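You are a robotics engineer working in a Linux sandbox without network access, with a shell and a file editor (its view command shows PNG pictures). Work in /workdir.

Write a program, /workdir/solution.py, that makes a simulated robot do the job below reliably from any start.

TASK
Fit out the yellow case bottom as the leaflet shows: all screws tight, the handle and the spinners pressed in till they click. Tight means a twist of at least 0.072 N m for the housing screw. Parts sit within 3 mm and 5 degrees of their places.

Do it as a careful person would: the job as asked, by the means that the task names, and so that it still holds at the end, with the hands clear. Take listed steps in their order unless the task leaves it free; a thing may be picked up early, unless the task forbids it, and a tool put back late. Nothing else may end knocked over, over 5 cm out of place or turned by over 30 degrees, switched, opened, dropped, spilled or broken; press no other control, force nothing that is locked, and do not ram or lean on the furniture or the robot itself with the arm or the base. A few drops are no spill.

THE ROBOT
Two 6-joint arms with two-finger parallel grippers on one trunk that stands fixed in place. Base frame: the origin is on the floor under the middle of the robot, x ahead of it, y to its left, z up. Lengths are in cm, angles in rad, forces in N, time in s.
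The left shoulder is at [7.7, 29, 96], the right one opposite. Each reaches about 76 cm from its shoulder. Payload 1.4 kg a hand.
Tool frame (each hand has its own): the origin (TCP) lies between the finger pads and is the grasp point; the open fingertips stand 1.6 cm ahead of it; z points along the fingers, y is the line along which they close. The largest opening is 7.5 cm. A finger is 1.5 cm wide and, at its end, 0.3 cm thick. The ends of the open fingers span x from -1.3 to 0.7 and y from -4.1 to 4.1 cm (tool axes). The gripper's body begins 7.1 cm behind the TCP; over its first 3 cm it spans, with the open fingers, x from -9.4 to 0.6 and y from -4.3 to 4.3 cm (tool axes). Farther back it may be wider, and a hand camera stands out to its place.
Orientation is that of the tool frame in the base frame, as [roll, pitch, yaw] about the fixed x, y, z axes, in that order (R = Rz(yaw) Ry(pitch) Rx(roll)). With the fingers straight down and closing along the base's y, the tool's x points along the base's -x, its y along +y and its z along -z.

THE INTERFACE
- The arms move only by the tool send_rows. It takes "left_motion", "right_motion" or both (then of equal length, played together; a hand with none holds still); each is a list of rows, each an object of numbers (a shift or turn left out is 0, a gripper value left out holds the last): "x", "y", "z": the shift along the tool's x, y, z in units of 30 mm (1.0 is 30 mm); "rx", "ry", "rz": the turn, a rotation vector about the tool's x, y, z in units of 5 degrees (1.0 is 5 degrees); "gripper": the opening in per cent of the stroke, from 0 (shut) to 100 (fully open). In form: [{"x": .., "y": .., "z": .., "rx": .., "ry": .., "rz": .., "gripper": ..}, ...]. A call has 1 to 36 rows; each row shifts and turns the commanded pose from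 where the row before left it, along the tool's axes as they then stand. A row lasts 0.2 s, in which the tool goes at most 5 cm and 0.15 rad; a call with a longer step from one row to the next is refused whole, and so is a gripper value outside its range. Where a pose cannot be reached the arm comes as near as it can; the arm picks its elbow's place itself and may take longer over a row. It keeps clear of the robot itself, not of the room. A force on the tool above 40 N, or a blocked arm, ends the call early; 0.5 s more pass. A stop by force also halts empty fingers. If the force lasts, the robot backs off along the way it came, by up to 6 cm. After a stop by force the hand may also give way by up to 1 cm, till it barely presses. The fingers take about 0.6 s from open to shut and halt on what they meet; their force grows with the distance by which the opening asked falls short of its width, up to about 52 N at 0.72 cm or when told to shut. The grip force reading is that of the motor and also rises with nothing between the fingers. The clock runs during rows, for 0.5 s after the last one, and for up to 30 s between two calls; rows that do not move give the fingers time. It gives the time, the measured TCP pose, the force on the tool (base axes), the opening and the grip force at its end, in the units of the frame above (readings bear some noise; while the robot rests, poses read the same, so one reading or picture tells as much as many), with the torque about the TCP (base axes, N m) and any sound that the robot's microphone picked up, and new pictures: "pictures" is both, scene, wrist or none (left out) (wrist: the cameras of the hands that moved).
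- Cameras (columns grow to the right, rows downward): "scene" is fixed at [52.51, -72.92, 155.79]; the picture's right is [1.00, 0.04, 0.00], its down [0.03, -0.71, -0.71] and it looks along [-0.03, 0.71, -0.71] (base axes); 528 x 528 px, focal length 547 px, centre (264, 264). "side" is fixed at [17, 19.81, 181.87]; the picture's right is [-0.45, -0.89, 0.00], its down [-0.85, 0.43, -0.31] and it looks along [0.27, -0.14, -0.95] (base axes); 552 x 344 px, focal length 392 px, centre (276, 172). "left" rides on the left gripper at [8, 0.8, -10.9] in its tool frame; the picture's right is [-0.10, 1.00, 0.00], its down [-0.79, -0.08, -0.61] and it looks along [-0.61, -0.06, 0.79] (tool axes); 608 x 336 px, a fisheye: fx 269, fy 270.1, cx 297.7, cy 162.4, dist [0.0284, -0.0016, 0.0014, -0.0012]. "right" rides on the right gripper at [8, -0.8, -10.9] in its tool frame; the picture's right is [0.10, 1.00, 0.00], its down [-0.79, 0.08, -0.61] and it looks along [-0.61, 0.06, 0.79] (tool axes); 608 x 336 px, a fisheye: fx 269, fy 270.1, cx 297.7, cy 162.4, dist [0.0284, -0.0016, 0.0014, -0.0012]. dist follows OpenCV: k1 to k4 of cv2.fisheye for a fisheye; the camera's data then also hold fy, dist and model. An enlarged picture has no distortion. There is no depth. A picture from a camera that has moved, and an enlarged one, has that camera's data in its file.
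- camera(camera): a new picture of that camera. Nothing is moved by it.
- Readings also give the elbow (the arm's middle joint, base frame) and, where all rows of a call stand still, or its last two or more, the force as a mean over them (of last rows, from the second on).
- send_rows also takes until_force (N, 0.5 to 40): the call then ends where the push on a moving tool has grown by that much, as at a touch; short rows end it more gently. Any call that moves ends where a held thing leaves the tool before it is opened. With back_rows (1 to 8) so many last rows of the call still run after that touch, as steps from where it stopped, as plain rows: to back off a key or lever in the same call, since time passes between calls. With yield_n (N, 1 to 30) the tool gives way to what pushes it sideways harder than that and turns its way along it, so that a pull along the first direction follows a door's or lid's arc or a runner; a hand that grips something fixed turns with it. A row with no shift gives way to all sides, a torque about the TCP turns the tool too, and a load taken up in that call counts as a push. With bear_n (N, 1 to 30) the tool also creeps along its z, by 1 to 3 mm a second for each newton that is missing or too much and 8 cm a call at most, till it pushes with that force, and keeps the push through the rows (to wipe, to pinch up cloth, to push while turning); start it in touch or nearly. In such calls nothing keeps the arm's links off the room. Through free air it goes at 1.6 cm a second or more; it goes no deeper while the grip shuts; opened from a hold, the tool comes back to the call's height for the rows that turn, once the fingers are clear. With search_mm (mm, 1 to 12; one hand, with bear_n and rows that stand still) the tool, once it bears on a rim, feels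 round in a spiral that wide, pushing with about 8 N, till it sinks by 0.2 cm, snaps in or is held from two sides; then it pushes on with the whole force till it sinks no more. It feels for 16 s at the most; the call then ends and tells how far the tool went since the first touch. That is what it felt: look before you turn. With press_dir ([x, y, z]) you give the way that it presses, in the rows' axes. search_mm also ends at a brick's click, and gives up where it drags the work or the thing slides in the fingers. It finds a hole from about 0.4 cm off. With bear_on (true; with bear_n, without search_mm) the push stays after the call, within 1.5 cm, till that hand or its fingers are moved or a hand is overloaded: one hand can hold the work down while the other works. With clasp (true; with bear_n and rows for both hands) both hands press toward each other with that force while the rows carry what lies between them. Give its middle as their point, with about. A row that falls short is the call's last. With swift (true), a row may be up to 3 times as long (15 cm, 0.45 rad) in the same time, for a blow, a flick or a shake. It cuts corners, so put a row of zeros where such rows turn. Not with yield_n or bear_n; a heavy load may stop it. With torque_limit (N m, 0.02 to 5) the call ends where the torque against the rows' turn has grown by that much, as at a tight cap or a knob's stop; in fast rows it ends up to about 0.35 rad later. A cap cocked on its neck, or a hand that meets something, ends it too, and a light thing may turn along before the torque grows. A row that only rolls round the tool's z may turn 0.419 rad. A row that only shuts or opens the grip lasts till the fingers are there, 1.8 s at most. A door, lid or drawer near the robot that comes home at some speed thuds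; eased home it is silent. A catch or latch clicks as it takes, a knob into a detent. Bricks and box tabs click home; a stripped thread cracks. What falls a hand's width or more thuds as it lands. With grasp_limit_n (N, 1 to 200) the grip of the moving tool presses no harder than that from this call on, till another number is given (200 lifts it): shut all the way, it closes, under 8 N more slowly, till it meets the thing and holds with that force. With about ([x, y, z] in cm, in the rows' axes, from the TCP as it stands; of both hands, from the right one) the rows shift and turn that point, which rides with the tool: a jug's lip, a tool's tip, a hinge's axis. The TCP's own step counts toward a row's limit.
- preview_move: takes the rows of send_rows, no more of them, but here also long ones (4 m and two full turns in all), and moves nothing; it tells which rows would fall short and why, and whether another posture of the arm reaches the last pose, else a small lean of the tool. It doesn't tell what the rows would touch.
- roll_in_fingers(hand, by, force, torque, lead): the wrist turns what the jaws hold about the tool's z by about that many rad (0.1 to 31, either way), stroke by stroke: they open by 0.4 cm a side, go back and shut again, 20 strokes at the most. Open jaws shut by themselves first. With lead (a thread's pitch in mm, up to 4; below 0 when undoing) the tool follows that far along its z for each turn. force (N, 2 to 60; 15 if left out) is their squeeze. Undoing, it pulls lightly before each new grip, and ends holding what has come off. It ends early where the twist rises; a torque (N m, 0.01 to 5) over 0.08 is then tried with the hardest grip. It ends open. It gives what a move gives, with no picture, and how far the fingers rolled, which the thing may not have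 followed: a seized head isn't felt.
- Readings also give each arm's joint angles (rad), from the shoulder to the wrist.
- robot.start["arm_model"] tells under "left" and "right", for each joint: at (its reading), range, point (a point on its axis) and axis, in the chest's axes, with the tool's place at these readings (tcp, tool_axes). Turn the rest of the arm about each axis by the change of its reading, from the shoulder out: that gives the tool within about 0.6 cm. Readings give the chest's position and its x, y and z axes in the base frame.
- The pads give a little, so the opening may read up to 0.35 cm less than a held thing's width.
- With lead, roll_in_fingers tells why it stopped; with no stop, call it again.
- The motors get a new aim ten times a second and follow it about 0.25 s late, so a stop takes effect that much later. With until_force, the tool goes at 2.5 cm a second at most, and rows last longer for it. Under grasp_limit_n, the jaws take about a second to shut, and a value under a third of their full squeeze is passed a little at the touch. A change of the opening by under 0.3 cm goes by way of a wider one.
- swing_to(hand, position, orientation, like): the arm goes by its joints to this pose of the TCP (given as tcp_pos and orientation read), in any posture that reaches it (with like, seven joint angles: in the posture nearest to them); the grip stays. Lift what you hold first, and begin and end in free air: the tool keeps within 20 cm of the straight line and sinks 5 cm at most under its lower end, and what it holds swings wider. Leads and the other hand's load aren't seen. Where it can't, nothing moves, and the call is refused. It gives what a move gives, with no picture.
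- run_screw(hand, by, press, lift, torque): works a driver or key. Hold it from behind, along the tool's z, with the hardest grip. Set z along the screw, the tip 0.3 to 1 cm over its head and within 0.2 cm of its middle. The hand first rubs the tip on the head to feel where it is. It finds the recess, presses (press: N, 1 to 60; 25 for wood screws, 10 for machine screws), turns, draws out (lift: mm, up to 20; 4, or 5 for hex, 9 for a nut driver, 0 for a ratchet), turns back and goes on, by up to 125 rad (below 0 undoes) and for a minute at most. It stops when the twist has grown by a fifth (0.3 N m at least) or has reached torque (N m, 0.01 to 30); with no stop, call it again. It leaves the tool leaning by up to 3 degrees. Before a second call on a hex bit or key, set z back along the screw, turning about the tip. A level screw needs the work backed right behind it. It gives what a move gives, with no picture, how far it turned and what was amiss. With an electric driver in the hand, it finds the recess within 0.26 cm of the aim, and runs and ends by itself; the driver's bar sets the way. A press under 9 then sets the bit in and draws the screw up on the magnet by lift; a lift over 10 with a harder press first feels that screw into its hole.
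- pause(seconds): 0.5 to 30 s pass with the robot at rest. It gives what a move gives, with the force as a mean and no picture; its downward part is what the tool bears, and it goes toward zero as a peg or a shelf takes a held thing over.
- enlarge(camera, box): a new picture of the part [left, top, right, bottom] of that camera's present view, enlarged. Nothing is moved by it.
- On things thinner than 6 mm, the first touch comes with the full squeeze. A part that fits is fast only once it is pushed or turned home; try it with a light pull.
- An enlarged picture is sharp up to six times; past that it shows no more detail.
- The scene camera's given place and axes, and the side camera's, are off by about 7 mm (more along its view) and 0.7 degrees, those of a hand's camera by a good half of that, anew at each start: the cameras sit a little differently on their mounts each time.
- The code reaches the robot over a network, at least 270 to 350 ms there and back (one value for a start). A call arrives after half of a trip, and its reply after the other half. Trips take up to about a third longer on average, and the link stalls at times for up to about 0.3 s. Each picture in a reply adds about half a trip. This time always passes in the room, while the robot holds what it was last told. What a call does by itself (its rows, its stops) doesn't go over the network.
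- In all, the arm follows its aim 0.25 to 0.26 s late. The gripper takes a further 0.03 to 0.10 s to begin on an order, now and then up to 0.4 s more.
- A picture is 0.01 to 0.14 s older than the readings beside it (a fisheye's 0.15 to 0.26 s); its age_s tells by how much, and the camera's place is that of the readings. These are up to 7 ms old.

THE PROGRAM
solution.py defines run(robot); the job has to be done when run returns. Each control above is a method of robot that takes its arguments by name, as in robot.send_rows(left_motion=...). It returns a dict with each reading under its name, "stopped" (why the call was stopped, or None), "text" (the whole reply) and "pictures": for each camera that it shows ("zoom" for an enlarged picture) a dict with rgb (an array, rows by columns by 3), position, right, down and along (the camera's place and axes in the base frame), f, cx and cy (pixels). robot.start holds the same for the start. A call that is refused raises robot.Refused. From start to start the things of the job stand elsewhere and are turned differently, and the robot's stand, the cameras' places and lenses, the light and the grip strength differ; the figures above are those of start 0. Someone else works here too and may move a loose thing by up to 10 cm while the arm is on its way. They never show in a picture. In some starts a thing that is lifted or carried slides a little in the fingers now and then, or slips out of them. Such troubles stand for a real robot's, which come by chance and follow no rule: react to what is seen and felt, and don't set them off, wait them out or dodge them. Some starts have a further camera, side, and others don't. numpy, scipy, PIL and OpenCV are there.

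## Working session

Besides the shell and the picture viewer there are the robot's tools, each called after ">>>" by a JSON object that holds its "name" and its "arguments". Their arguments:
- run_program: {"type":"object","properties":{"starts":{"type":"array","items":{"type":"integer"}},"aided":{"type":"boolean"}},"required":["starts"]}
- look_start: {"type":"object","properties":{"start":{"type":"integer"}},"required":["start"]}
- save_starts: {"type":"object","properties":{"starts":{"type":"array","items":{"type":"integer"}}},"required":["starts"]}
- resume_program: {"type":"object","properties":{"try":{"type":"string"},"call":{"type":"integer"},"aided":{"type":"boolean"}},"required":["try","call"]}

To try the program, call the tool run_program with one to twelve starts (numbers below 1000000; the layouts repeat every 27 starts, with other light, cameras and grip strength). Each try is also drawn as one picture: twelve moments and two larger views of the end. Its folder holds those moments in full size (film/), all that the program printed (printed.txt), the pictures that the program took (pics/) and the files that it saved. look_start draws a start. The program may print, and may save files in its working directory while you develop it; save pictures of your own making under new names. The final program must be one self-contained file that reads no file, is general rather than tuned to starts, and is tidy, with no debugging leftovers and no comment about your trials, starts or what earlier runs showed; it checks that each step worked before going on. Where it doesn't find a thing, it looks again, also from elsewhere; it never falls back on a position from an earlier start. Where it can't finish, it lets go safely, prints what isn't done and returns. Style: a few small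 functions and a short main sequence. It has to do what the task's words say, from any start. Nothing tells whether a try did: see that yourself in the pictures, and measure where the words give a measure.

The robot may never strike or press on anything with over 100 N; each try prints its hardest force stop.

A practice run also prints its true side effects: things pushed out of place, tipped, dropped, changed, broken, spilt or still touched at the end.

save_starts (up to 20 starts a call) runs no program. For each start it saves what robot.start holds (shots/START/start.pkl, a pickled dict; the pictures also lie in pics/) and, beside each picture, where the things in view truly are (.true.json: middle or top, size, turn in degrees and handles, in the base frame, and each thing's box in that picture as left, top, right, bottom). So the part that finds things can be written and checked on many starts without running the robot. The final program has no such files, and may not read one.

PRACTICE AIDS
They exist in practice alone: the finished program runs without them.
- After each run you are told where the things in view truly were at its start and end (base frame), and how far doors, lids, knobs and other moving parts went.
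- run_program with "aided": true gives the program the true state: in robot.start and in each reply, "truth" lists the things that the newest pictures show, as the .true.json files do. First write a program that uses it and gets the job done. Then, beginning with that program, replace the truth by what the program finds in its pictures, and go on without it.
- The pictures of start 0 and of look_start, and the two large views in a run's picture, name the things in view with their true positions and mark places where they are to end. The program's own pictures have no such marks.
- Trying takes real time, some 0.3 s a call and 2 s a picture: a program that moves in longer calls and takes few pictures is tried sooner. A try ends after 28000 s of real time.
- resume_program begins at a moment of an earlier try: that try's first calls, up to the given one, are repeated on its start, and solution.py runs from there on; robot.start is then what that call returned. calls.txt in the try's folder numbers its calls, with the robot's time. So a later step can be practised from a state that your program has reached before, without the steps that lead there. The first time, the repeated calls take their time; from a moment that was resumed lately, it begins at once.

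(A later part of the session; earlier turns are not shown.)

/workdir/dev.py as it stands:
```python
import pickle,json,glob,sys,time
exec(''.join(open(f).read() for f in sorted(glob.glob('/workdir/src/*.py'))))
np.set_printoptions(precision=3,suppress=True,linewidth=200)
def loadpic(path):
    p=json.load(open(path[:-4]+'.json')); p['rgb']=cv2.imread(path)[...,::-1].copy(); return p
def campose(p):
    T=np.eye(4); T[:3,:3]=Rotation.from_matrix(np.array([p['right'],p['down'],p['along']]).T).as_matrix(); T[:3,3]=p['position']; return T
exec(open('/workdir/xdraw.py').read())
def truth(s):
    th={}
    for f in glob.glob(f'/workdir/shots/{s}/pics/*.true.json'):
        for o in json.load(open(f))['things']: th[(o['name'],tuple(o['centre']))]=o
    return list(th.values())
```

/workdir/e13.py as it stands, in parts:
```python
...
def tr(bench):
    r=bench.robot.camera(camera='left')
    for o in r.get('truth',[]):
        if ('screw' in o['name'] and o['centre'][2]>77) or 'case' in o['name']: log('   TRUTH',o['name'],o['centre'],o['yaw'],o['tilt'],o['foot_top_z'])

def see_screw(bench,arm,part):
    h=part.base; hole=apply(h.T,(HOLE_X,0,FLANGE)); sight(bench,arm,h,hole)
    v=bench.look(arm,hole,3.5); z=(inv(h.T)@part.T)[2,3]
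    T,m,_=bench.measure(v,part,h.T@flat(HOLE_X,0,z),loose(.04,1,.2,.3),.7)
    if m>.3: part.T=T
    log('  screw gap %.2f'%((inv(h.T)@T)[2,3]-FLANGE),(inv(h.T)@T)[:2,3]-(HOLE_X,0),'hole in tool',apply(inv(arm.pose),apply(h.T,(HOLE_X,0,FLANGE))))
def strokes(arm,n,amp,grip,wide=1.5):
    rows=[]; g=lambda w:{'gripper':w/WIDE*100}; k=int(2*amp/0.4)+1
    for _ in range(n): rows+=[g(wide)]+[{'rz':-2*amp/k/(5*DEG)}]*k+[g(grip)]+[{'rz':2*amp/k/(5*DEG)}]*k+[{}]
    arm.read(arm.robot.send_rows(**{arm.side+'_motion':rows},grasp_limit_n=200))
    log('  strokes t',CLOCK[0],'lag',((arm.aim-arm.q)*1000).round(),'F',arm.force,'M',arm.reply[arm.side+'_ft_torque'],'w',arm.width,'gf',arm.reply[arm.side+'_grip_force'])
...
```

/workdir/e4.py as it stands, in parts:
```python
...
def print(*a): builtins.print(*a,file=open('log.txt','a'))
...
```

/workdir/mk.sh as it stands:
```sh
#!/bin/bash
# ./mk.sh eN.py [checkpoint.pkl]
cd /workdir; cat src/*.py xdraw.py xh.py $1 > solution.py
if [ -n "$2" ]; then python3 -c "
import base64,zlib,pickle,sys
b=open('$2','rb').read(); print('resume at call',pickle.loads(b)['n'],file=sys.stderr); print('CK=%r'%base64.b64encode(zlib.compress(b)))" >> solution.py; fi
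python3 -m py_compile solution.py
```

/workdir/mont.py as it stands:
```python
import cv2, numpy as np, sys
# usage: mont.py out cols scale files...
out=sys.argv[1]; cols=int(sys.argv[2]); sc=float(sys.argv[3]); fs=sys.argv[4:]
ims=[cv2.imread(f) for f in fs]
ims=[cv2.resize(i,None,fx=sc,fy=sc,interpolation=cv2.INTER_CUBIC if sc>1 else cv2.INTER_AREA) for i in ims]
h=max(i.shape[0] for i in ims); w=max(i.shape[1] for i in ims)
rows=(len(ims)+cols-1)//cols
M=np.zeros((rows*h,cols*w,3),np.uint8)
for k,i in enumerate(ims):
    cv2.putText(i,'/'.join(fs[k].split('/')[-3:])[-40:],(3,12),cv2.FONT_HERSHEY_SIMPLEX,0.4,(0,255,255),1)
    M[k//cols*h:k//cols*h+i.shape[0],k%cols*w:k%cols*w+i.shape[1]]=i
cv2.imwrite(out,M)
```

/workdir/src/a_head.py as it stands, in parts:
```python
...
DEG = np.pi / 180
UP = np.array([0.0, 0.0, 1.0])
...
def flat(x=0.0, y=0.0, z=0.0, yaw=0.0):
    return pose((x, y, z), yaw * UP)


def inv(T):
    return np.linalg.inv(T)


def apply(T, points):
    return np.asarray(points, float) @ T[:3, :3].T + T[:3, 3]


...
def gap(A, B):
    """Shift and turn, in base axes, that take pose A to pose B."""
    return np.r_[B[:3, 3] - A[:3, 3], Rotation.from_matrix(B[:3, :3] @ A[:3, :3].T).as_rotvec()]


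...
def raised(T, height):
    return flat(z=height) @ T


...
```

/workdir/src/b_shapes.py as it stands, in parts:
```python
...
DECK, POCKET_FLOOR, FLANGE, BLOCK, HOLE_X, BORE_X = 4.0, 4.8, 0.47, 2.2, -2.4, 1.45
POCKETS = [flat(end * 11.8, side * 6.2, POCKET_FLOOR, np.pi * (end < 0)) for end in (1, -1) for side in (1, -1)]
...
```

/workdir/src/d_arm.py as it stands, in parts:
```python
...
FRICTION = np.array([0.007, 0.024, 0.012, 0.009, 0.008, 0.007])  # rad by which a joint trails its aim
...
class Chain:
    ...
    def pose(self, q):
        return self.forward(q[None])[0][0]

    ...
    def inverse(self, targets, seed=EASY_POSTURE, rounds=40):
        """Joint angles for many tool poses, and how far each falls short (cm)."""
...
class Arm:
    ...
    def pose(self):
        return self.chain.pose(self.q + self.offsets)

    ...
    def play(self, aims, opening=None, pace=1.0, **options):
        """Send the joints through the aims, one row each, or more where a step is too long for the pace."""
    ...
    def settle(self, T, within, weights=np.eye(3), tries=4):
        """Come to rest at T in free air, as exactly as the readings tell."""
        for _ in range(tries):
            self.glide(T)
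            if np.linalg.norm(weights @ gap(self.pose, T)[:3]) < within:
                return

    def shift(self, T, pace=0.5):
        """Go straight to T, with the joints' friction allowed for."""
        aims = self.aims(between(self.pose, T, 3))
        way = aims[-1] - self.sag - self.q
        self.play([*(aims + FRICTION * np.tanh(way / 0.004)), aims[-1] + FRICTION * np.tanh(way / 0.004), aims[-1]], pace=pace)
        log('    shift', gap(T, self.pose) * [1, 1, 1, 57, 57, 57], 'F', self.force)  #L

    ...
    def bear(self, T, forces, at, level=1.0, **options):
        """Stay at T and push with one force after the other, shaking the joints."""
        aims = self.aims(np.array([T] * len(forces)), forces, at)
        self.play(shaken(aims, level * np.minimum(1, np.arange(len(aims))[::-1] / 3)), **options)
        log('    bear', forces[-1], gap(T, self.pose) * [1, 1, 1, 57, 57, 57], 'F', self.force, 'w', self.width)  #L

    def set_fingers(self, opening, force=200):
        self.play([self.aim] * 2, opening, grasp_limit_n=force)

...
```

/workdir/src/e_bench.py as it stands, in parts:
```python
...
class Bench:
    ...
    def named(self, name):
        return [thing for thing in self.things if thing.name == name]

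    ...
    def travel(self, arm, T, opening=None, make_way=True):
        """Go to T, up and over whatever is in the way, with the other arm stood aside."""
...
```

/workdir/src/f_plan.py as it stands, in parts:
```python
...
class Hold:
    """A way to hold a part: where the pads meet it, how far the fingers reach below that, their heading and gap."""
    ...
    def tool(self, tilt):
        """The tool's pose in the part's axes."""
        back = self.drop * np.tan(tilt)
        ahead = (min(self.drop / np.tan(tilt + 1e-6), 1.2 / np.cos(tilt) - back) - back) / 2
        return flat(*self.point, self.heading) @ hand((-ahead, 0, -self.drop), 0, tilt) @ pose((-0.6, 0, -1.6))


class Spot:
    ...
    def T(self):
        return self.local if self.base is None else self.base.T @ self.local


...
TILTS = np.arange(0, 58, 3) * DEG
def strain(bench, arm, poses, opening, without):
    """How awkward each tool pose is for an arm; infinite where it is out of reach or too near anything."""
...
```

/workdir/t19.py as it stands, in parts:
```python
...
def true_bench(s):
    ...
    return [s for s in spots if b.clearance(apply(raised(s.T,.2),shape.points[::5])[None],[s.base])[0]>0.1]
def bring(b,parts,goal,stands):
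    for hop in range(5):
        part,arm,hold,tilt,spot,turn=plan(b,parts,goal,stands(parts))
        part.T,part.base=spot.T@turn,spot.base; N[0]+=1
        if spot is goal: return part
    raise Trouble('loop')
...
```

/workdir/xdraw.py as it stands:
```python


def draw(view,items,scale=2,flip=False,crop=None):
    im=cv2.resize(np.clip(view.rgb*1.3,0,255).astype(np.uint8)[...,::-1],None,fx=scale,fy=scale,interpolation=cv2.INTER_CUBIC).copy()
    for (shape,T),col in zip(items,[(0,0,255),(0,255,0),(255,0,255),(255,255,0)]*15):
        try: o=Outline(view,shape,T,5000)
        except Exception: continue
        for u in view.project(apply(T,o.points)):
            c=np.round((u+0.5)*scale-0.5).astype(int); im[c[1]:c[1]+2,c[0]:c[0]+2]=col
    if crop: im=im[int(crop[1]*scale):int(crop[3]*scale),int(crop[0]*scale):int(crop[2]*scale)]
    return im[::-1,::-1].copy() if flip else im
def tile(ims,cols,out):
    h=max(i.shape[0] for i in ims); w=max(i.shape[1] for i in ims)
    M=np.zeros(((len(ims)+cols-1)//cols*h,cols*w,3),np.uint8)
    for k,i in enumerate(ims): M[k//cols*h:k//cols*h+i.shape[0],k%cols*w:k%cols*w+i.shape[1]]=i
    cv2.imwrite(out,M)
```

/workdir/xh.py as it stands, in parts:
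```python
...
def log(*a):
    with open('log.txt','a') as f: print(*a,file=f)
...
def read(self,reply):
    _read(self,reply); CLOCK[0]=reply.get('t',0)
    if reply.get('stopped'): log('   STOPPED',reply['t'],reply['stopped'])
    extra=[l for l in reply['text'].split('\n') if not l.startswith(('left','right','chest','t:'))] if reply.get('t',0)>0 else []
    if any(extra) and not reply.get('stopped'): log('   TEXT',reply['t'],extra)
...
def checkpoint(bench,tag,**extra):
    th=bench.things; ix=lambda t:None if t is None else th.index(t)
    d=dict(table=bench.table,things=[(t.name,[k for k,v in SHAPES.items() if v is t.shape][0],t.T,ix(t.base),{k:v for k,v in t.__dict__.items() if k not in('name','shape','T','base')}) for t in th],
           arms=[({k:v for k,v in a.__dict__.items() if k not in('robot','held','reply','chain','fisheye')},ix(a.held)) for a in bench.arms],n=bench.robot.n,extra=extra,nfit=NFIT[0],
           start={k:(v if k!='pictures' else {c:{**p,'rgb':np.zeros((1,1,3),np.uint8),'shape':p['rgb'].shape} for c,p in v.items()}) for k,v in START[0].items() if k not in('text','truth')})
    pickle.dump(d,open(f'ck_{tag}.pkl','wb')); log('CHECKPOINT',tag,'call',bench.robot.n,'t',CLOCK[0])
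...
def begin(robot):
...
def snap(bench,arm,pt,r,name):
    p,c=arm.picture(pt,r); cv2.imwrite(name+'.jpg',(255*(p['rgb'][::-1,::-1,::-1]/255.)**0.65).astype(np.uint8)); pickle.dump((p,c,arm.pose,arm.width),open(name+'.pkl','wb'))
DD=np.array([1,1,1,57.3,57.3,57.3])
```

View /workdir/pics/m.png

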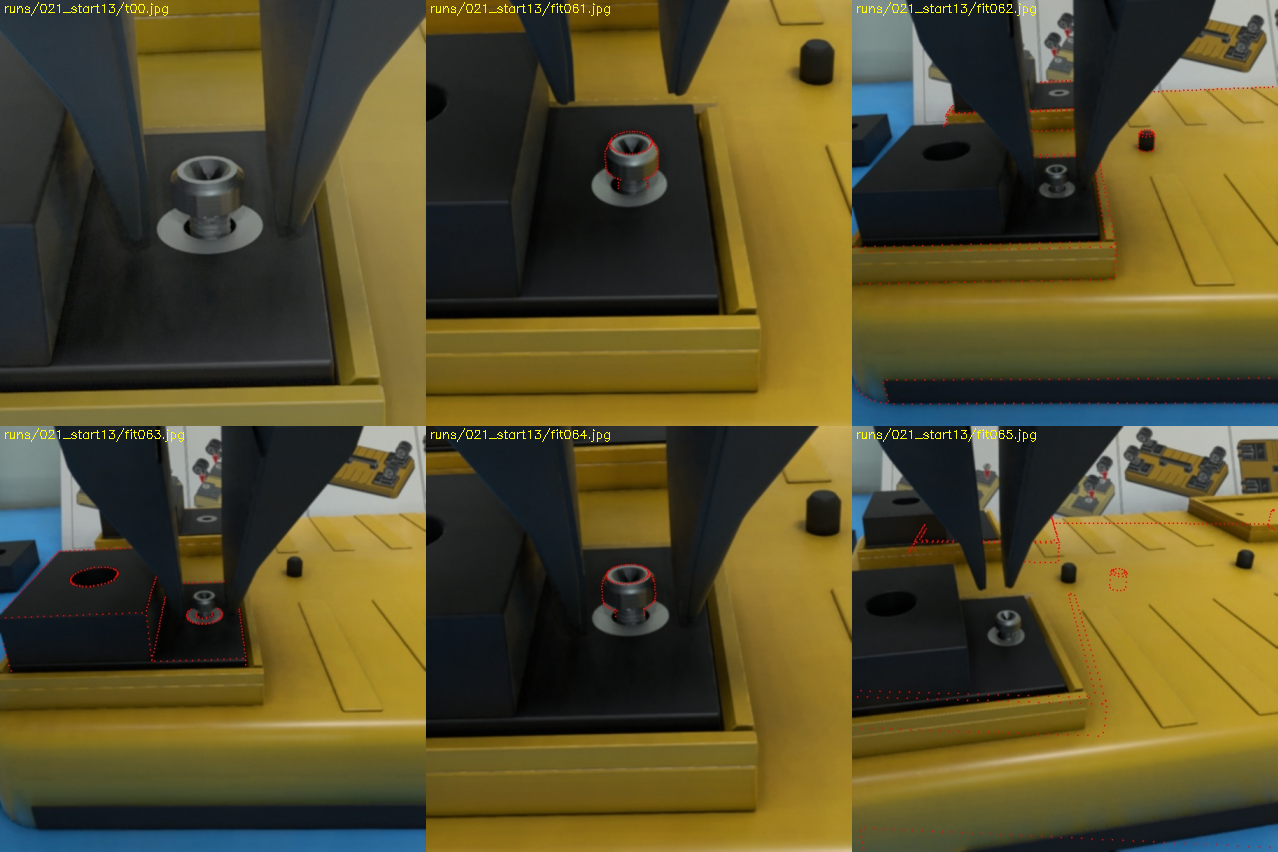

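```bash
cd /workdir
cat t19.py; cat > t25.py <<'EOF'
src=open('t19.py').read(); exec(src[:src.index('def bring')] if 'def bring' in src else src)
EOF
```

```text
# plan the whole job on the true layouts
exec(open('dev.py').read())
def log(*a): print(*[('%.0f'%x if isinstance(x,float) else np.round(x) if isinstance(x,np.ndarray) else x) for x in a])
def true_bench(s):
    class R: start=pickle.load(open(f'/workdir/shots/{s}/start.pkl','rb'))
    b=Bench(R); th=truth(s); get=lambda n:[o for o in th if o['name']==n]
    P=lambda o,y=None:flat(*o['centre'][:2],74,(o['yaw'] if y is None else y)*DEG)
    c=get('case bottom')[0]; case=b.add('case',CASE,P(c,c['yaw']%180-180))
    for o in get('wheel housing'): b.add('housing',HOUSING,P(o))
    b.add('handle',HANDLE,P(get('grab handle')[0]) if get('grab handle') else flat(40,28,74,-1.6))
    for o in get('cross screwdriver'): b.add('screwdriver',DRIVER,P(o))
    bs=np.array([o['centre'] for o in get('swivel bush')]); bs=bs[np.argsort(-bs[:,1])]; d=bs[-1]-bs[0]
    r=b.add('bush rack',BUSH_RACK,flat(*bs.mean(0)[:2],74,np.arctan2(d[1],d[0])))
    for T in BUSH_SLOTS: b.add('bush',BUSH,r.T@T,r)
    sc=get('screw rack') or get('housing screw'); r=b.add('screw rack',SCREW_RACK,flat(*(np.mean([o['centre'] for o in sc],axis=0)[:2] if sc else (38,-30)),74,-1.57))
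    for T in SCREW_SLOTS: b.add('screw',SCREW,r.T@T,r)
    sp=get('twin spinner'); r=b.add('spinner rack',SPINNER_RACK,flat(*np.mean([o['centre'] for o in sp],axis=0)[:2],74,sp[0]['yaw']*DEG)@flat(-1.35))
    for T in SPINNER_SLOTS: b.add('spinner',SPINNER,r.T@T,r)
    return b,case
def free(b,name,spots,shape):
    return [s for s in spots if b.clearance(apply(raised(s.T,.2),shape.points[::5])[None],[s.base])[0]>0.1]
def bring(b,parts,goal,stands):
    for hop in range(5):
        part,arm,hold,tilt,spot,turn=plan(b,parts,goal,stands(parts))
        part.T,part.base=spot.T@turn,spot.base; N[0]+=1
        if spot is goal: return part
    raise Trouble('loop')
if __name__=='__main__':
  for s in map(int,sys.argv[1:]):
    print('START',s); b,case=true_bench(s); t=time.time(); N=[0]
    order=[POCKETS[k] for k in (2,3,0,1)]
    try:
        parts=b.named('housing'); H=[]
        def stands(parts):
            sp=[Spot(case,flat(0,y,DECK,a*DEG)) for y in (-5.5,) for a in range(0,360,30)]
            sp+=[Spot(None,flat(x,y,74,a*DEG)) for x,y in((58,36),(50,30),(58,26)) for a in (-90,90)]
            return sp
        for P in order:
            H.append(bring(b,parts,Spot(case,P,.4),stands)); parts.remove(H[-1])
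        for name,local,depth in (('screw',flat(HOLE_X,0,1.15),.47),('handle',None,0),('bush',flat(BORE_X,0,BLOCK),1.2),('spinner',flat(BORE_X,0,BLOCK+.4),1.8)):
            parts=b.named(name)
            if name=='handle':
                bring(b,parts,Spot(case,flat(z=DECK),.9),lambda p:[Spot(case,flat(0,-5.5,DECK))]); continue
            for k,h in enumerate(H):
                def stands(parts):
                    if name=='bush': return [Spot(case,flat(x,-6,DECK+1.2)) for x in(-3,3)]
                    return [Spot(o,local@flat(yaw=a*DEG),depth) for o in H[k:] for a in (range(0,360,30) if name=='spinner' else [0])]
                parts.remove(bring(b,parts,Spot(h,local,depth),stands))
    except Trouble as e: print('TROUBLE',e)
    print('hops',N,'time',time.time()-t)
```

```bash
cd /workdir; cat > t25.py <<'EOF'
__name__='x'; exec(open('t19.py').read())
hold=Hold((0,0,.3),.2,0,.9); HE=np.arange(-150,151,5)*DEG
for s in range(17):
    b,case=true_bench(s); H=b.named('housing'); out=[]
    for h,P in zip(H,POCKETS): h.T=case.T@P; h.base=case
    for k in (2,3,0,1):
        c=apply(H[k].T,(HOLE_X,0,FLANGE)); best=(0,)
        for arm in b.arms:
            poses=np.array([flat(*c,a)@hold.tool(t) for t in TILTS for a in HE])
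            ok=np.isfinite(strain(b,arm,poses,1.6,[])).reshape(len(TILTS),-1)
            for t,row in zip(TILTS,ok):
                e=np.flatnonzero(np.diff(np.r_[0,row,0])).reshape(-1,2)
                for i,j in e:
                    if j-i>best[0]: best=(j-i,arm.side,round(t/DEG),round(HE[i]/DEG),round(HE[j-1]/DEG),round(np.linalg.norm(c[:2]-arm.chain.points[0][:2])))
        out.append('%s d%d t%2d %4d..%3d =%3d'%(best[1][0],best[5],best[2],best[3],best[4],best[4]-best[3]))
    print(s,' | '.join(out))
print(b.left.chain.limits)
EOF
python3 t25.py
```

```text
0 l d58 t39  -15.. 45 = 60 | l d46 t 0 -135.. 15 =150 | l d65 t51  -75..-10 = 65 | r d49 t 3  -20..140 =160
1 l d61 t42  -10.. 35 = 45 | l d49 t 6 -135.. 20 =155 | l d69 t51  -55..-10 = 45 | r d50 t 6  -20..135 =155
2 l d59 t45  -10.. 45 = 55 | l d47 t 6 -130.. 20 =150 | l d67 t51  -65.. -5 = 60 | r d50 t 6  -20..140 =160
3 l d57 t21  -45.. 10 = 55 | l d46 t 0 -135.. 25 =160 | l d67 t51  -65..  0 = 65 | r d50 t 3  -10..140 =150
4 l d59 t42  -15.. 40 = 55 | l d48 t 0 -130.. 15 =145 | l d67 t51  -70..-10 = 60 | r d50 t 9  -25..140 =165
5 l d60 t45  -10.. 40 = 50 | l d48 t 6 -135.. 20 =155 | l d68 t51  -60.. -5 = 55 | r d49 t 6  -20..135 =155
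6 l d58 t36  -15.. 40 = 55 | l d46 t 0 -135.. 15 =150 | l d66 t51  -75..-10 = 65 | r d48 t 3  -20..140 =160
7 l d60 t42  -15.. 40 = 55 | l d48 t 0 -130.. 15 =145 | l d67 t51  -70..-10 = 60 | r d51 t 6  -25..140 =165
8 l d60 t42  -10.. 35 = 45 | l d49 t 6 -135.. 20 =155 | l d69 t51  -55..-15 = 40 | r d50 t 6  -20..135 =155
9 r d63 t45  -15.. 75 = 90 | l d52 t 9 -135.. 15 =150 | r d55 t21  -25.. 70 = 95 | r d43 t 6  -25..125 =150
10 l d57 t42   -5.. 50 = 55 | l d46 t 0 -135.. 25 =160 | l d67 t51  -65..  0 = 65 | r d49 t 6  -15..140 =155
11 l d58 t42  -10.. 45 = 55 | l d46 t 0 -135.. 20 =155 | l d67 t51  -70.. -5 = 65 | r d49 t 6  -20..140 =160
12 l d59 t39  -15.. 40 = 55 | l d47 t 0 -135.. 15 =150 | l d66 t51  -70..-10 = 60 | r d48 t 9  -25..140 =165
13 l d59 t39  -15.. 35 = 50 | l d48 t 9 -135.. 20 =155 | l d67 t51  -65..-10 = 55 | r d49 t 3  -20..140 =160
14 l d57 t42   -5.. 50 = 55 | l d46 t 6 -135.. 25 =160 | l d67 t51  -70..  0 = 70 | r d49 t 6  -15..140 =155
15 r d67 t51    5.. 65 = 60 | l d47 t 6 -135.. 20 =155 | l d68 t51  -65.. -5 = 60 | r d47 t 0  -20..135 =155
16 l d57 t39  -10.. 45 = 55 | l d46 t 6 -135.. 20 =155 | l d66 t51  -75.. -5 = 70 | r d48 t 6  -20..140 =160
[[-2.583 -1.536  0.035 -1.536  0.035 -2.059]
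 [ 3.019  2.059  3.054  1.536  3.107  2.059]]
```

```bash
cd /workdir; python3 - <<'EOF'
s=open('e13.py').read()
open('e14.py','w').write(s[:s.index('def strokes(')]+'''
def follow(arm,poses,forces=(0,0,0),at=None,opening=None,tag='',**o):
    aims=arm.aims(np.array([arm.pose,*poses]),forces,at); way=np.diff(arm.aims(np.array([arm.pose,*poses])),axis=0); lead=[0*FRICTION]
    for w in way: lead.append(np.clip(lead[-1]+w*12,-FRICTION,FRICTION))
    aims=aims+lead
    arm.play([aims[0]+lead[1],*aims[1:]],opening,**o)
    H=flat(yaw=np.arctan2(-arm.pose[0,1],arm.pose[1,1])); d=gap(poses[-1],arm.pose)
    log('    %s t%.0f'%(tag,CLOCK[0]),'ahead,left,up',d[:3]@H[:3,:3],'rot',d[3:]@H[:3,:3]*57,'err',((arm.q+arm.offsets-arm.chain.inverse(poses[-1],arm.q)[0][0])*1000).round(),'lead',(lead[-1]*1000).round(),'F',arm.force,'M',arm.reply[arm.side+'_ft_torque'],'w',arm.width)
def run(robot):
    bench=begin(robot); arm=bench.left
    h=min([t for t in bench.named('housing') if t.base],key=lambda t:t.T[0,3]); part=[t for t in bench.named('screw') if t.base is h][0]
    arm.bear(arm.pose,[(0,0,0)]*4,None,.7); arm.set_fingers(1.4); arm.shift(raised(arm.pose,1.5))
    part.T=h.T@flat(HOLE_X,0,FLANGE+.4)
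    hold=Hold((0,0,.3),.2,0,.9); tool=hold.tool(39*DEG); a0,a1=40*DEG,-15*DEG
    hole=lambda: apply(h.T,(HOLE_X,0,FLANGE)); at=lambda a,z=0: flat(*hole()+z*UP,a)@tool
    bench.travel(arm,at(a0,1.2)); see_screw(bench,arm,part)
    arm.settle(at(a0,.2),.1)
    for k in range(46):
        if k%3==0: see_screw(bench,arm,part); tr(bench)
        if k%6==0: snap(bench,arm,part.T[:3,3],2,f't{k:02d}'); checkpoint(bench,f'st{k}')
        P=arm.pose; arm.set_fingers(0,15); c=hole(); d=gap(P,arm.pose); P=arm.pose
        c=c-P[:3,1]*((c-P[:3,3])@P[:3,1]); log('  %d closed'%k,arm.width,d[:3]@P[:3,:3],'hole in tool',apply(inv(P),hole()))
        follow(arm,[flat(*c,a)@flat(*-c)@P for a in np.linspace(0,a1-a0,9)[1:]],(0,0,-1),c,tag='turn')
        arm.set_fingers(1.4)
        follow(arm,[at(a1,.25)]+[at(a,.3) for a in np.linspace(a1,a0,9)[1:]]+[at(a0,0),at(a0,-.2)],tag='back')
''')
EOF
./mk.sh e14.py runs/020_start13/ck_turned2.pkl
```

```text
resume at call 204
```

>>> {"name": "resume_program", "arguments": {"try": "020_start13", "call": 204, "aided": true}}

```text
start 13: the program ran to its end; ended at 898 s after 247 calls; force stops 0; side effects: cb screw0 is still touched; cb housing1 is still touched; picture: runs/022_start13/film.png
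truly, at the start (base frame, cm): case bottom middle [55.7, 1.4, 76.6], turned -92.0 degrees; swivel bush middle [46.6, -19.5, 75.2], turned -88.0 degrees; swivel bush middle [46.7, -23.5, 75.2], turned -88.0 degrees; wheel housing middle [54.9, 27.5, 75.1], turned -84.0 degrees; wheel housing middle [49.3, 38.5, 75.1], turned 126.0 degrees; swivel bush middle [46.8, -27.5, 75.2], turned -88.0 degrees; wheel housing middle [67.1, 28.6, 75.1], turned -89.0 degrees; swivel bush middle [46.9, -31.5, 75.2], turned -88.0 degrees; wheel housing middle [68.3, 37.8, 75.1], turned 92.0 degrees; housing screw middle [38.4, -20.9, 75.2], turned -97.0 degrees; twin spinner middle [56.6, -21.9, 78.3], turned -112.0 degrees; housing screw middle [37.9, -24.9, 75.2], turned -97.0 degrees; twin spinner middle [53.3, -30.3, 78.3], turned -112.0 degrees; housing screw middle [37.5, -28.8, 75.2], turned -97.0 degrees; twin spinner middle [65.0, -25.3, 78.3], turned -112.0 degrees; housing screw middle [37.0, -32.8, 75.2], turned -97.0 degrees
truly, at the end (base frame, cm): case bottom middle [57.6, -0.2, 76.6], turned -94.0 degrees; swivel bush middle [46.6, -19.5, 75.2], turned -88.0 degrees; swivel bush middle [46.7, -23.5, 75.2], turned -88.0 degrees; wheel housing middle [54.9, 27.5, 75.1], turned -84.0 degrees; wheel housing middle [64.6, 11.2, 79.9], turned 86.0 degrees; swivel bush middle [46.8, -27.5, 75.2], turned -88.0 degrees; wheel housing middle [67.1, 28.6, 75.1], turned -89.0 degrees; swivel bush middle [46.9, -31.5, 75.2], turned -88.0 degrees; wheel housing middle [52.2, 12.1, 79.9], turned 86.0 degrees; housing screw middle [52.1, 9.6, 78.9], turned -112.0 degrees; twin spinner middle [56.6, -21.9, 78.3], turned -112.0 degrees; housing screw middle [37.9, -24.8,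 75.2], turned -96.0 degrees; twin spinner middle [53.3, -30.3, 78.3], turned -112.0 degrees; housing screw middle [37.5, -28.7, 75.2], turned -96.0 degrees; twin spinner middle [65.0, -25.3, 78.3], turned -112.0 degrees; housing screw middle [37.0, -32.7, 75.2], turned -96.0 degrees
```

```bash
cd /workdir; L=runs/022_start13/log.txt; grep -v "fit0\|fit1\|CHECKP\|TRUTH case" $L | head -28 | cut -c1-200; echo ...; grep "TRUTH" $L | paste - - | cut -c22-140; grep gap $L | cut -c1-17 | xargs; grep "turn t" $L | tail -14 | cut -c1-200
```

```text
    bear (0, 0, 0) [ 0.   -0.06  0.11  0.18 -0.2   0.03] F [-2.4  0.6  0.5] w 0.72
    shift [ 0.34 -0.25  0.3  -0.27 -0.75 -0.14] F [-2.5  0.8 -0.5]
  screw gap 0.36 [-0.01 -0.01] hole in tool [ 1.41 -0.02  3.02]
    glide [-0.08 -0.03 -0.04  0.07  0.05 -0.06] sag [ 1. -2. -2. -6.  4.  1.] F [-0.4 -0.2 -0.7]
  screw gap 0.36 [-0.01 -0.01] hole in tool [0.53 0.03 1.92]
   TRUTH housing screw [50.1, 11.5, 79.3] 128.0 0 [78.5, 80.1]
  0 closed 0.8 [-0.04  0.01 -0.01] hole in tool [0.57 0.02 1.94]
    turn t431 ahead,left,up [ 0.07 -0.12  0.04] rot [-0.4  -0.19  0.22] err [ 1. -0.  0. -3. -2.  8.] lead [ -7. -24.  12.  -9.  -8.  -7.] F [ 2.6 -1.7 -0.6] M [-0.01, 0.06, 0.06] w 0.8
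    back t436 ahead,left,up [-0.18 -0.11  0.13] rot [-0.09  0.11 -0.42] err [ 3. -4.  1. -0. -3. -4.] lead [ 7. 24. 12. -9.  8.  7.] F [-0.9 -0.2  4.1] M [0.0, 0.05, -0.02] w 1.41
  1 closed 0.81 [-0.04  0.01  0.  ] hole in tool [0.5  0.1  1.76]
    turn t440 ahead,left,up [ 0.15 -0.11  0.15] rot [-0.18 -0.36  0.34] err [ 2. -1. -2. -3.  3.  8.] lead [ -7. -24.  12.  -9.  -8.  -7.] F [ 2.6 -0.9 -1.2] M [0.0, -0.01, 0.02] w 0.82
    back t445 ahead,left,up [-0.15 -0.21  0.17] rot [-0.35 -0.18 -0.46] err [ 5. -5.  4. -8. -0. -4.] lead [ 7. 24. 12. -9.  8.  7.] F [-1.1  1.9  3.6] M [0.0, 0.05, -0.03] w 1.45
  2 closed 0.78 [-0.01  0.06  0.02] hole in tool [0.52 0.16 1.75]
    turn t449 ahead,left,up [ 0.17 -0.08  0.13] rot [-0.44 -0.36  0.11] err [-1. -1. -2. -4. -4.  5.] lead [ -7. -24.  12.  -9.  -8.  -7.] F [ 1.8 -1.4 -0.6] M [0.01, 0.0, 0.08] w 0.78
    back t454 ahead,left,up [-0.07 -0.12  0.16] rot [-0.13  0.11 -0.34] err [ 1. -3. -2.  1. -4. -5.] lead [ 7. 24. 12. -9.  8.  7.] F [-0.9  0.8  2.2] M [0.01, 0.03, -0.06] w 1.41
  screw gap 0.33 [-0.01 -0.  ] hole in tool [ 0.66 -0.04  1.68]
   TRUTH housing screw [50.2, 11.4, 79.3] -33.0 0 [78.5, 80.1]
  3 closed 0.84 [-0.05 -0.04 -0.02] hole in tool [0.72 0.   1.7 ]
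    turn t462 ahead,left,up [0.11 0.04 0.14] rot [-0.39 -0.48  0.21] err [-3. -3.  4. -9. -4.  4.] lead [ -7. -24.  12.  -9.  -8.  -7.] F [ 1.7 -1.5 -1.2] M [0.0, 0.04, 0.04] w 0.84
    back t466 ahead,left,up [-0.16 -0.2   0.23] rot [-0.09  0.11 -0.43] err [ 4. -3. -6.  5. -3. -4.] lead [ 7. 24. 12. -9.  8.  7.] F [-2.   1.7  3.4] M [-0.01, 0.06, 0.04] w 1.42
  4 closed 0.86 [-0.05  0.14 -0.  ] hole in tool [0.58 0.05 1.83]
    turn t470 ahead,left,up [0.09 0.01 0.13] rot [-0.57 -0.24 -0.04] err [ -4.  -3.   1.  -3. -11.   2.] lead [ -7. -24.  12.  -9.  -8.  -7.] F [0.4 0.4 0.1] M [-0.01, 0.0, 0.06] w 0.86
    back t475 ahead,left,up [-0.13 -0.21  0.24] rot [-0.22  0.22 -0.64] err [ 2. -5. -2. -1. -7. -9.] lead [ 7. 24. 12. -9.  8.  7.] F [-1.2  0.   3.2] M [-0.03, 0.0, -0.04] w 1.42
  5 closed 0.83 [-0.04  0.1   0.03] hole in tool [0.6  0.11 1.78]
    turn t479 ahead,left,up [0.09 0.02 0.14] rot [-0.32 -0.07  0.29] err [-2. -2. -4.  4. -2.  6.] lead [ -7. -24.  12.  -9.  -8.  -7.] F [ 1.1 -1.   0.1] M [-0.01, 0.03, 0.04] w 0.83
    back t484 ahead,left,up [-0.1  -0.26  0.23] rot [-0.22 -0.18 -0.31] err [ 4. -1. -6.  2.  1. -2.] lead [ 7. 24. 12. -9.  8.  7.] F [-0.3  0.   3.9] M [-0.01, 0.04, 0.02] w 1.38
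  screw gap 0.30 [-0.01 -0.  ] hole in tool [0.55 0.13 1.77]
   TRUTH housing screw [50.3, 11.3, 79.3] 164.0 0 [78.5, 80.1]
...
[55.8, 1.8, 76.6] -93.0 0 [74.0, 79.2]	   TRUTH housing screw [50.1, 11.5, 79.3] 128.0 0 [78.5, 80.1]
[55.9, 1.7, 76.6] -93.0 0 [74.0, 79.2]	   TRUTH housing screw [50.2, 11.4, 79.3] -33.0 0 [78.5, 80.1]
[56.0, 1.6, 76.6] -93.0 0 [74.0, 79.2]	   TRUTH housing screw [50.3, 11.3, 79.3] 164.0 0 [78.5, 80.1]
[56.1, 1.5, 76.6] -93.0 0 [74.0, 79.2]	   TRUTH housing screw [50.4, 11.2, 79.2] 2.0 0 [78.4, 80.0]
[56.2, 1.3, 76.6] -93.0 0 [74.0, 79.2]	   TRUTH housing screw [50.6, 11.1, 79.2] -160.0 0 [78.4, 80.0]
[56.4, 1.2, 76.6] -93.0 0 [74.0, 79.2]	   TRUTH housing screw [50.7, 11.0, 79.2] 37.0 0 [78.4, 80.0]
[56.4, 1.1, 76.6] -93.0 0 [74.0, 79.2]	   TRUTH housing screw [50.8, 10.9, 79.1] -124.0 0 [78.3, 79.9]
[56.6, 1.0, 76.6] -93.0 0 [74.0, 79.2]	   TRUTH housing screw [50.9, 10.8, 79.1] 69.0 0 [78.3, 79.9]
[56.7, 0.8, 76.6] -94.0 0 [74.0, 79.2]	   TRUTH housing screw [51.1, 10.6, 79.0] -94.0 0 [78.2, 79.8]
[56.9, 0.7, 76.6] -94.0 0 [74.0, 79.2]	   TRUTH housing screw [51.3, 10.4, 79.0] 102.0 0 [78.2, 79.8]
[57.0, 0.5, 76.6] -94.0 0 [74.0, 79.2]	   TRUTH housing screw [51.4, 10.3, 79.0] -61.0 0 [78.2, 79.8]
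[57.1, 0.4, 76.6] -94.0 0 [74.0, 79.2]	   TRUTH housing screw [51.5, 10.2, 78.9] 134.0 0 [78.1, 79.7]
[57.2, 0.3, 76.6] -94.0 0 [74.0, 79.2]	   TRUTH housing screw [51.7, 10.0, 78.9] -22.0 0 [78.1, 79.7]
[57.4, 0.1, 76.6] -94.0 0 [74.0, 79.2]	   TRUTH housing screw [51.8, 9.9, 78.9] -67.0 0 [78.1, 79.7]
[57.5, 0.0, 76.6] -94.0 0 [74.0, 79.2]	   TRUTH housing screw [52.0, 9.8, 78.9] -98.0 0 [78.1, 79.7]
[57.6, -0.1, 76.6] -94.0 0 [74.0, 79.2]	   TRUTH housing screw [52.1, 9.7, 78.9] -113.0 0 [78.1, 79.7]
screw gap 0.36 screw gap 0.36 screw gap 0.33 screw gap 0.30 screw gap 0.26 screw gap 0.24 screw gap 0.22 screw gap 0.16 screw gap 0.14 screw gap 0.11 screw gap 0.06 screw gap 0.04 screw gap 0.01 screw gap -0.05 screw gap -0.06 screw gap -0.06 screw gap -0.07
    turn t758 ahead,left,up [0.09 0.05 0.08] rot [-0.3   0.03  0.52] err [-2.  1. -6.  6.  0.  9.] lead [ -7. -24.  12.  -9.  -8.  -7.] F [-0.8 -0.5  2.2] M [0.0, 0.06, 0.06] w 0.82
    turn t771 ahead,left,up [0.06 0.03 0.08] rot [-0.25  0.03  0.21] err [-2. -0. -4.  5. -2.  4.] lead [ -7. -24.  12.  -9.  -8.  -7.] F [-0.7 -0.1 -0.2] M [-0.03, -0.04, 0.02] w 0.78
    turn t780 ahead,left,up [0.08 0.01 0.13] rot [-0.39  0.08  0.51] err [-2. -1. -7.  8. -1. 10.] lead [ -7. -24.  12.  -9.  -8.  -7.] F [ 1.3 -1.5  0.3] M [0.05, -0.01, 0.05] w 0.84
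    turn t788 ahead,left,up [0.05 0.01 0.15] rot [-0.17  0.43  0.57] err [ -0.   1. -13.  20.   3.  10.] lead [ -7. -24.  12.  -9.  -8.  -7.] F [ 0.8 -1.1  0.1] M [0.02, 0.11, 0.05] w 0.76
    turn t801 ahead,left,up [-0.05  0.03  0.14] rot [-0.35  0.49  0.26] err [-2. -2. -9. 19. -4.  6.] lead [ -7. -24.  12.  -9.  -8.  -7.] F [-0.6 -0.2  0.3] M [-0.01, -0.12, -0.01] w 0.75
    turn t810 ahead,left,up [-0.01  0.06  0.17] rot [-0.44 -0.03  0.48] err [-3. -5.  1.  4. -2.  9.] lead [ -7. -24.  12.  -9.  -8.  -7.] F [ 1.8 -0.7  0.3] M [0.01, 0.0, 0.02] w 0.8
    turn t819 ahead,left,up [-0.08  0.03  0.16] rot [-0.48  0.7   0.84] err [ -2.  -2. -12.  26.  -0.  17.] lead [ -7. -24.  12.  -9.  -8.  -7.] F [ 2.2 -0.2  1.2] M [0.02, 0.15, 0.14] w 0.77
    turn t832 ahead,left,up [-0.02  0.04  0.14] rot [-0.49  0.7   0.84] err [ -2.   1. -15.  27.  -0.  16.] lead [ -7. -24.  12.  -9.  -8.  -7.] F [-0.1  0.   0.9] M [0.03, 0.05, 0.1] w 0.74
    turn t841 ahead,left,up [-0.08  0.05  0.13] rot [-0.39  0.48  0.52] err [-2. -3. -7. 18. -2. 10.] lead [ -7. -24.  12.  -9.  -8.  -7.] F [ 1.4 -1.1  1.5] M [0.04, 0.06, 0.11] w 0.77
    turn t850 ahead,left,up [-0.02  0.06  0.15] rot [-0.31  0.72  0.18] err [ -3.   1. -15.  27.  -6.   4.] lead [ -7. -24.  12.  -9.  -8.  -7.] F [ 0.9 -0.6 -0.2] M [0.03, 0.02, 0.0] w 0.78
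    turn t862 ahead,left,up [-0.06  0.05  0.15] rot [-0.53  0.42  0.57] err [-3. -3. -7. 16. -4. 12.] lead [ -7. -24.  12.  -9.  -8.  -7.] F [-1.1 -0.3  1.1] M [-0.02, 0.04, 0.05] w 0.77
    turn t871 ahead,left,up [0.05 0.08 0.16] rot [-0.7   0.2   0.61] err [-5. -2. -7. 11. -6. 12.] lead [ -7. -24.  12.  -9.  -8.  -7.] F [ 1.  -1.   0.7] M [0.03, 0.04, 0.1] w 0.8
    turn t880 ahead,left,up [0.07 0.05 0.15] rot [-0.61  0.53  0.91] err [ -3.   2. -16.  23.  -2.  17.] lead [ -7. -24.  12.  -9.  -8.  -7.] F [ 0.  -0.3  2.7] M [0.03, -0.05, 0.08] w 0.76
    turn t893 ahead,left,up [0.12 0.02 0.18] rot [-0.47  0.14  0.33] err [ -3.  -0. -10.  12.  -5.   7.] lead [ -7. -24.  12.  -9.  -8.  -7.] F [ 2.4 -1.   1. ] M [0.0, 0.03, 0.03] w 0.81
```

```bash
cd /workdir; python3 mont.py pics/m.png 4 0.6 runs/022_start13/t*.jpg
```

```text
(no output)
```

View /workdir/pics/m.png

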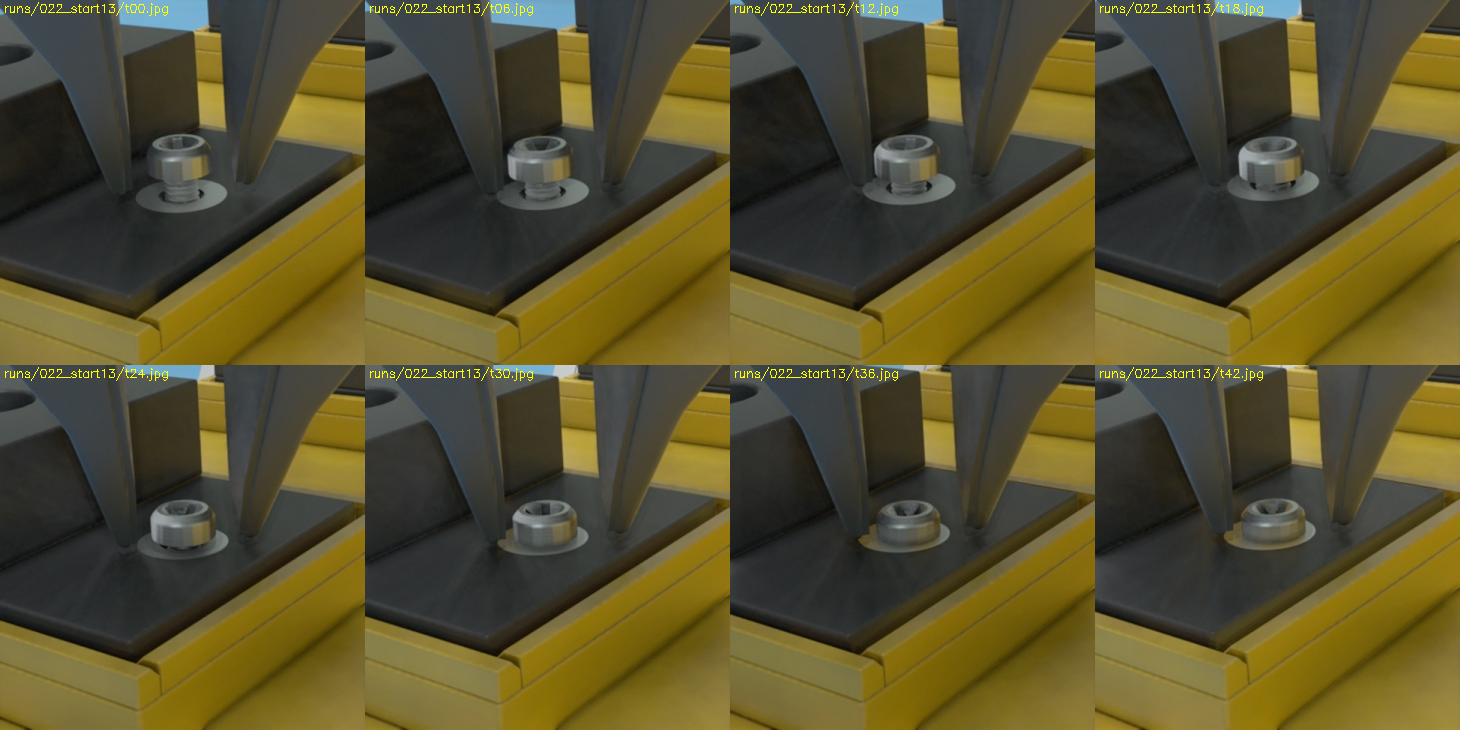

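```bash
cd /workdir
for r in 019 020 021 022; do stat -c '%n %w %y' runs/${r}_start13 runs/${r}_start13/solution.py runs/${r}_start13/log.txt $(ls runs/${r}_start13/pics/*.png | sed -n '1p;$p') | cut -c1-120; done; stat -c '%n %y' e1[1-4].py; grep CHECK runs/022_start13/log.txt; tail -12 runs/022_start13/calls.txt
```

```text
runs/019_start13 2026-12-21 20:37:39.366000678 +0000 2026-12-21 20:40:11.982000678 +0000
runs/019_start13/solution.py 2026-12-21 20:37:39.370000678 +0000 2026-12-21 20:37:39.375241963 +0000
runs/019_start13/log.txt 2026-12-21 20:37:42.382000678 +0000 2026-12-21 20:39:35.646688092 +0000
runs/019_start13/pics/139_zoom.png 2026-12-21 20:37:41.702000678 +0000 1970-01-01 00:00:00.000000000 +0000
runs/019_start13/pics/185_scene.png 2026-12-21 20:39:35.622000678 +0000 1970-01-01 00:00:00.000000000 +0000
runs/020_start13 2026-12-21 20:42:18.786000678 +0000 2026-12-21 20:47:56.142000678 +0000
runs/020_start13/solution.py 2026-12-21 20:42:18.790000678 +0000 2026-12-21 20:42:18.796048566 +0000
runs/020_start13/log.txt 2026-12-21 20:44:08.634000678 +0000 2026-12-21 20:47:35.886000678 +0000
runs/020_start13/pics/185_zoom.png 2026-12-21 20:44:08.510000678 +0000 1970-01-01 00:00:00.000000000 +0000
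runs/020_start13/pics/245_left.png 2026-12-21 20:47:26.998000678 +0000 1970-01-01 00:00:00.000000000 +0000
runs/021_start13 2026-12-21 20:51:36.662000678 +0000 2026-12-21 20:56:14.066000678 +0000
runs/021_start13/solution.py 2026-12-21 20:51:36.666000678 +0000 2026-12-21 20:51:36.670000678 +0000
runs/021_start13/log.txt 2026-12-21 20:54:07.038000678 +0000 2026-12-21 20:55:52.314000678 +0000
runs/021_start13/pics/246_left.png 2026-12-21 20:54:06.906000678 +0000 1970-01-01 00:00:00.000000000 +0000
runs/021_start13/pics/271_zoom.png 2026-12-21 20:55:51.102000678 +0000 1970-01-01 00:00:00.000000000 +0000
runs/022_start13 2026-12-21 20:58:52.170000678 +0000 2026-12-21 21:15:35.382000678 +0000
runs/022_start13/solution.py 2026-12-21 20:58:52.174000678 +0000 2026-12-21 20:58:52.179295839 +0000
runs/022_start13/log.txt 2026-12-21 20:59:00.542000678 +0000 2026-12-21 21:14:46.442000678 +0000
runs/022_start13/pics/247_left.png 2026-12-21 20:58:55.518000678 +0000 1970-01-01 00:00:00.000000000 +0000
runs/022_start13/pics/504_left.png 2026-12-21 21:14:34.134000678 +0000 1970-01-01 00:00:00.000000000 +0000
e11.py 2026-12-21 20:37:15.266000678 +0000
e12.py 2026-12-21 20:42:01.888874790 +0000
e13.py 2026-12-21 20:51:21.994947612 +0000
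e14.py 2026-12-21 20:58:34.009445813 +0000
CHECKPOINT st0 call 215 t 422.1
CHECKPOINT st6 call 246 t 483.8
CHECKPOINT st12 call 277 t 545.2
CHECKPOINT st18 call 308 t 608.4
CHECKPOINT st24 call 339 t 670.7
CHECKPOINT st30 call 370 t 732.7
CHECKPOINT st36 call 401 t 792.9
CHECKPOINT st42 call 432 t 854.3
440 876.0 s send_rows
441 877.6 s send_rows
442 880.2 s send_rows
443 881.8 s send_rows
444 885.3 s send_rows
445 885.6 s enlarge
446 887.5 s enlarge
447 888.7 s camera
448 890.5 s send_rows
449 893.1 s send_rows
450 894.5 s send_rows
451 897.9 s send_rows
```

```bash
cd /workdir; stat -c '%n %w' runs/022_start13/pics/*.png | sed -n '10,32p' | cut -c23-60; sed -n '246,264p' runs/022_start13/calls.txt | xargs;  stat -c '%n %w' runs/013_start13/pics/*.png | cut -c23-60 | awk '{print $1,$3}' | xargs | cut -c1-1500
```

```text
275_left.png 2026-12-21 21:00:37.81400
289_zoom.png 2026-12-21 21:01:26.25800
290_zoom.png 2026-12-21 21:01:31.82600
291_left.png 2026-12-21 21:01:35.67800
292_zoom.png 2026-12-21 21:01:37.77800
306_zoom.png 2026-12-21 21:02:25.53800
307_zoom.png 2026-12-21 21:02:31.60600
308_left.png 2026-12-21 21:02:35.42600
322_zoom.png 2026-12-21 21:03:25.09000
323_zoom.png 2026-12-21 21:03:32.79400
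324_left.png 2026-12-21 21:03:38.03800
325_zoom.png 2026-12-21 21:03:40.47400
339_zoom.png 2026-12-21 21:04:34.94200
340_zoom.png 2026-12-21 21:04:41.10600
341_left.png 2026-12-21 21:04:45.98200
355_zoom.png 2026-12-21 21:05:41.13400
356_zoom.png 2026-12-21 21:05:48.35000
357_left.png 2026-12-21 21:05:52.95800
358_zoom.png 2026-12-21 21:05:55.49000
372_zoom.png 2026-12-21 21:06:53.07400
373_zoom.png 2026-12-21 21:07:00.49000
374_left.png 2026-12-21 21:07:05.52200
388_zoom.png 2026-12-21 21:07:58.69400
246 487.9 s enlarge 247 489.8 s send_rows 248 492.4 s send_rows 249 493.6 s send_rows 250 497.0 s send_rows 251 498.5 s send_rows 252 501.1 s send_rows 253 502.5 s send_rows 254 505.9 s send_rows 255 507.6 s send_rows 256 510.2 s send_rows 257 511.6 s send_rows 258 514.9 s send_rows 259 515.2 s enlarge 260 517.4 s enlarge 261 518.7 s camera 262 520.5 s send_rows 263 523.1 s send_rows 264 524.6 s send_rows
000_left.png 19:44:56.45530 000_right.png 19:44:56.4545 000_scene.png 19:44:56.4500 000_side.png 19:44:56.45585 009_left.png 19:45:10.03400 011_left.png 19:45:14.28600 014_left.png 19:45:19.24200 016_left.png 19:45:23.61400 019_left.png 19:45:29.40600 022_left.png 19:45:38.84200 031_right.png 19:45:51.2140 033_right.png 19:45:56.0540 036_right.png 19:46:01.2180 038_right.png 19:46:06.3580 041_right.png 19:46:11.7820 043_right.png 19:46:17.2020 046_right.png 19:46:22.4420 049_right.png 19:46:47.9540 057_left.png 19:47:08.25400 060_left.png 19:47:19.40600 063_zoom.png 19:47:27.40600 070_zoom.png 19:47:39.17800 073_zoom.png 19:47:43.67000 076_zoom.png 19:47:50.12600 077_zoom.png 19:47:52.10200 080_zoom.png 19:47:58.76600 081_zoom.png 19:48:00.97000 093_zoom.png 19:48:23.52600 094_zoom.png 19:48:25.81400 099_zoom.png 19:48:32.43400 101_zoom.png 19:48:38.48200 110_zoom.png 19:48:50.19000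 112_zoom.png 19:48:54.17000 115_zoom.png 19:49:01.47800 116_zoom.png 19:49:03.46600 122_zoom.png 19:49:15.19800 123_zoom.png 19:49:18.96200 131_zoom.png 19:49:37.21000 132_zoom.png 19:49:41.73400 137_zoom.png 19:49:48.37000
```

```bash
cd /workdir; python3 - <<'EOF'
s=open('e14.py').read()
open('e15.py','w').write(s[:s.index('def run(')]+'''
def run(robot):
    bench=begin(robot); arm=bench.left
    h=min([t for t in bench.named('housing') if t.base],key=lambda t:t.T[0,3]); part=[t for t in bench.named('screw') if t.base is h][0]
    hold=Hold((0,0,.3),.2,0,.9); tool=hold.tool(39*DEG); a0,a1=40*DEG,-15*DEG
    hole=lambda: apply(h.T,(HOLE_X,0,FLANGE)); at=lambda a,z=0: flat(*hole()+z*UP,a)@tool
    for k,(force,limit) in enumerate([(30,.04),(30,.06),(30,.08),(30,.08),(40,.11),(40,.11),(52,.15),(25,0),(25,0),(35,0),(35,0),(52,0),(52,0),(52,0),(52,0)]):
        if k%3==2: see_screw(bench,arm,part)
        P=arm.pose; arm.set_fingers(0,force); c=hole(); d=gap(P,arm.pose); P=arm.pose
        c=c-P[:3,1]*((c-P[:3,3])@P[:3,1]); log('  %d force %d limit %.2f closed'%(k,force,limit),arm.width,arm.reply['left_grip_force'],'hole in tool',apply(inv(P),hole()),'M',arm.reply['left_ft_torque'])
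        try: follow(arm,[flat(*c,a)@flat(*-c)@P for a in np.linspace(0,a1-a0,17 if limit else 9)[1:]],(0,0,-1),c,tag='turn',**({'torque_limit':limit} if limit else {}))
        except Trouble: log('   turned',gap(P,arm.pose)*DD,'F',arm.force,'M',arm.reply['left_ft_torque'],arm.width)
        tr(bench); arm.set_fingers(1.4); a=np.arctan2(-arm.pose[0,1],arm.pose[1,1])
        follow(arm,[at(a,.25)]+[at(a,.3) for a in np.linspace(a,a0,9)[1:]]+[at(a0,0),at(a0,-.1)],tag='back')
''')
EOF
./mk.sh e15.py runs/022_start13/ck_st42.pkl
```

```text
resume at call 432
```

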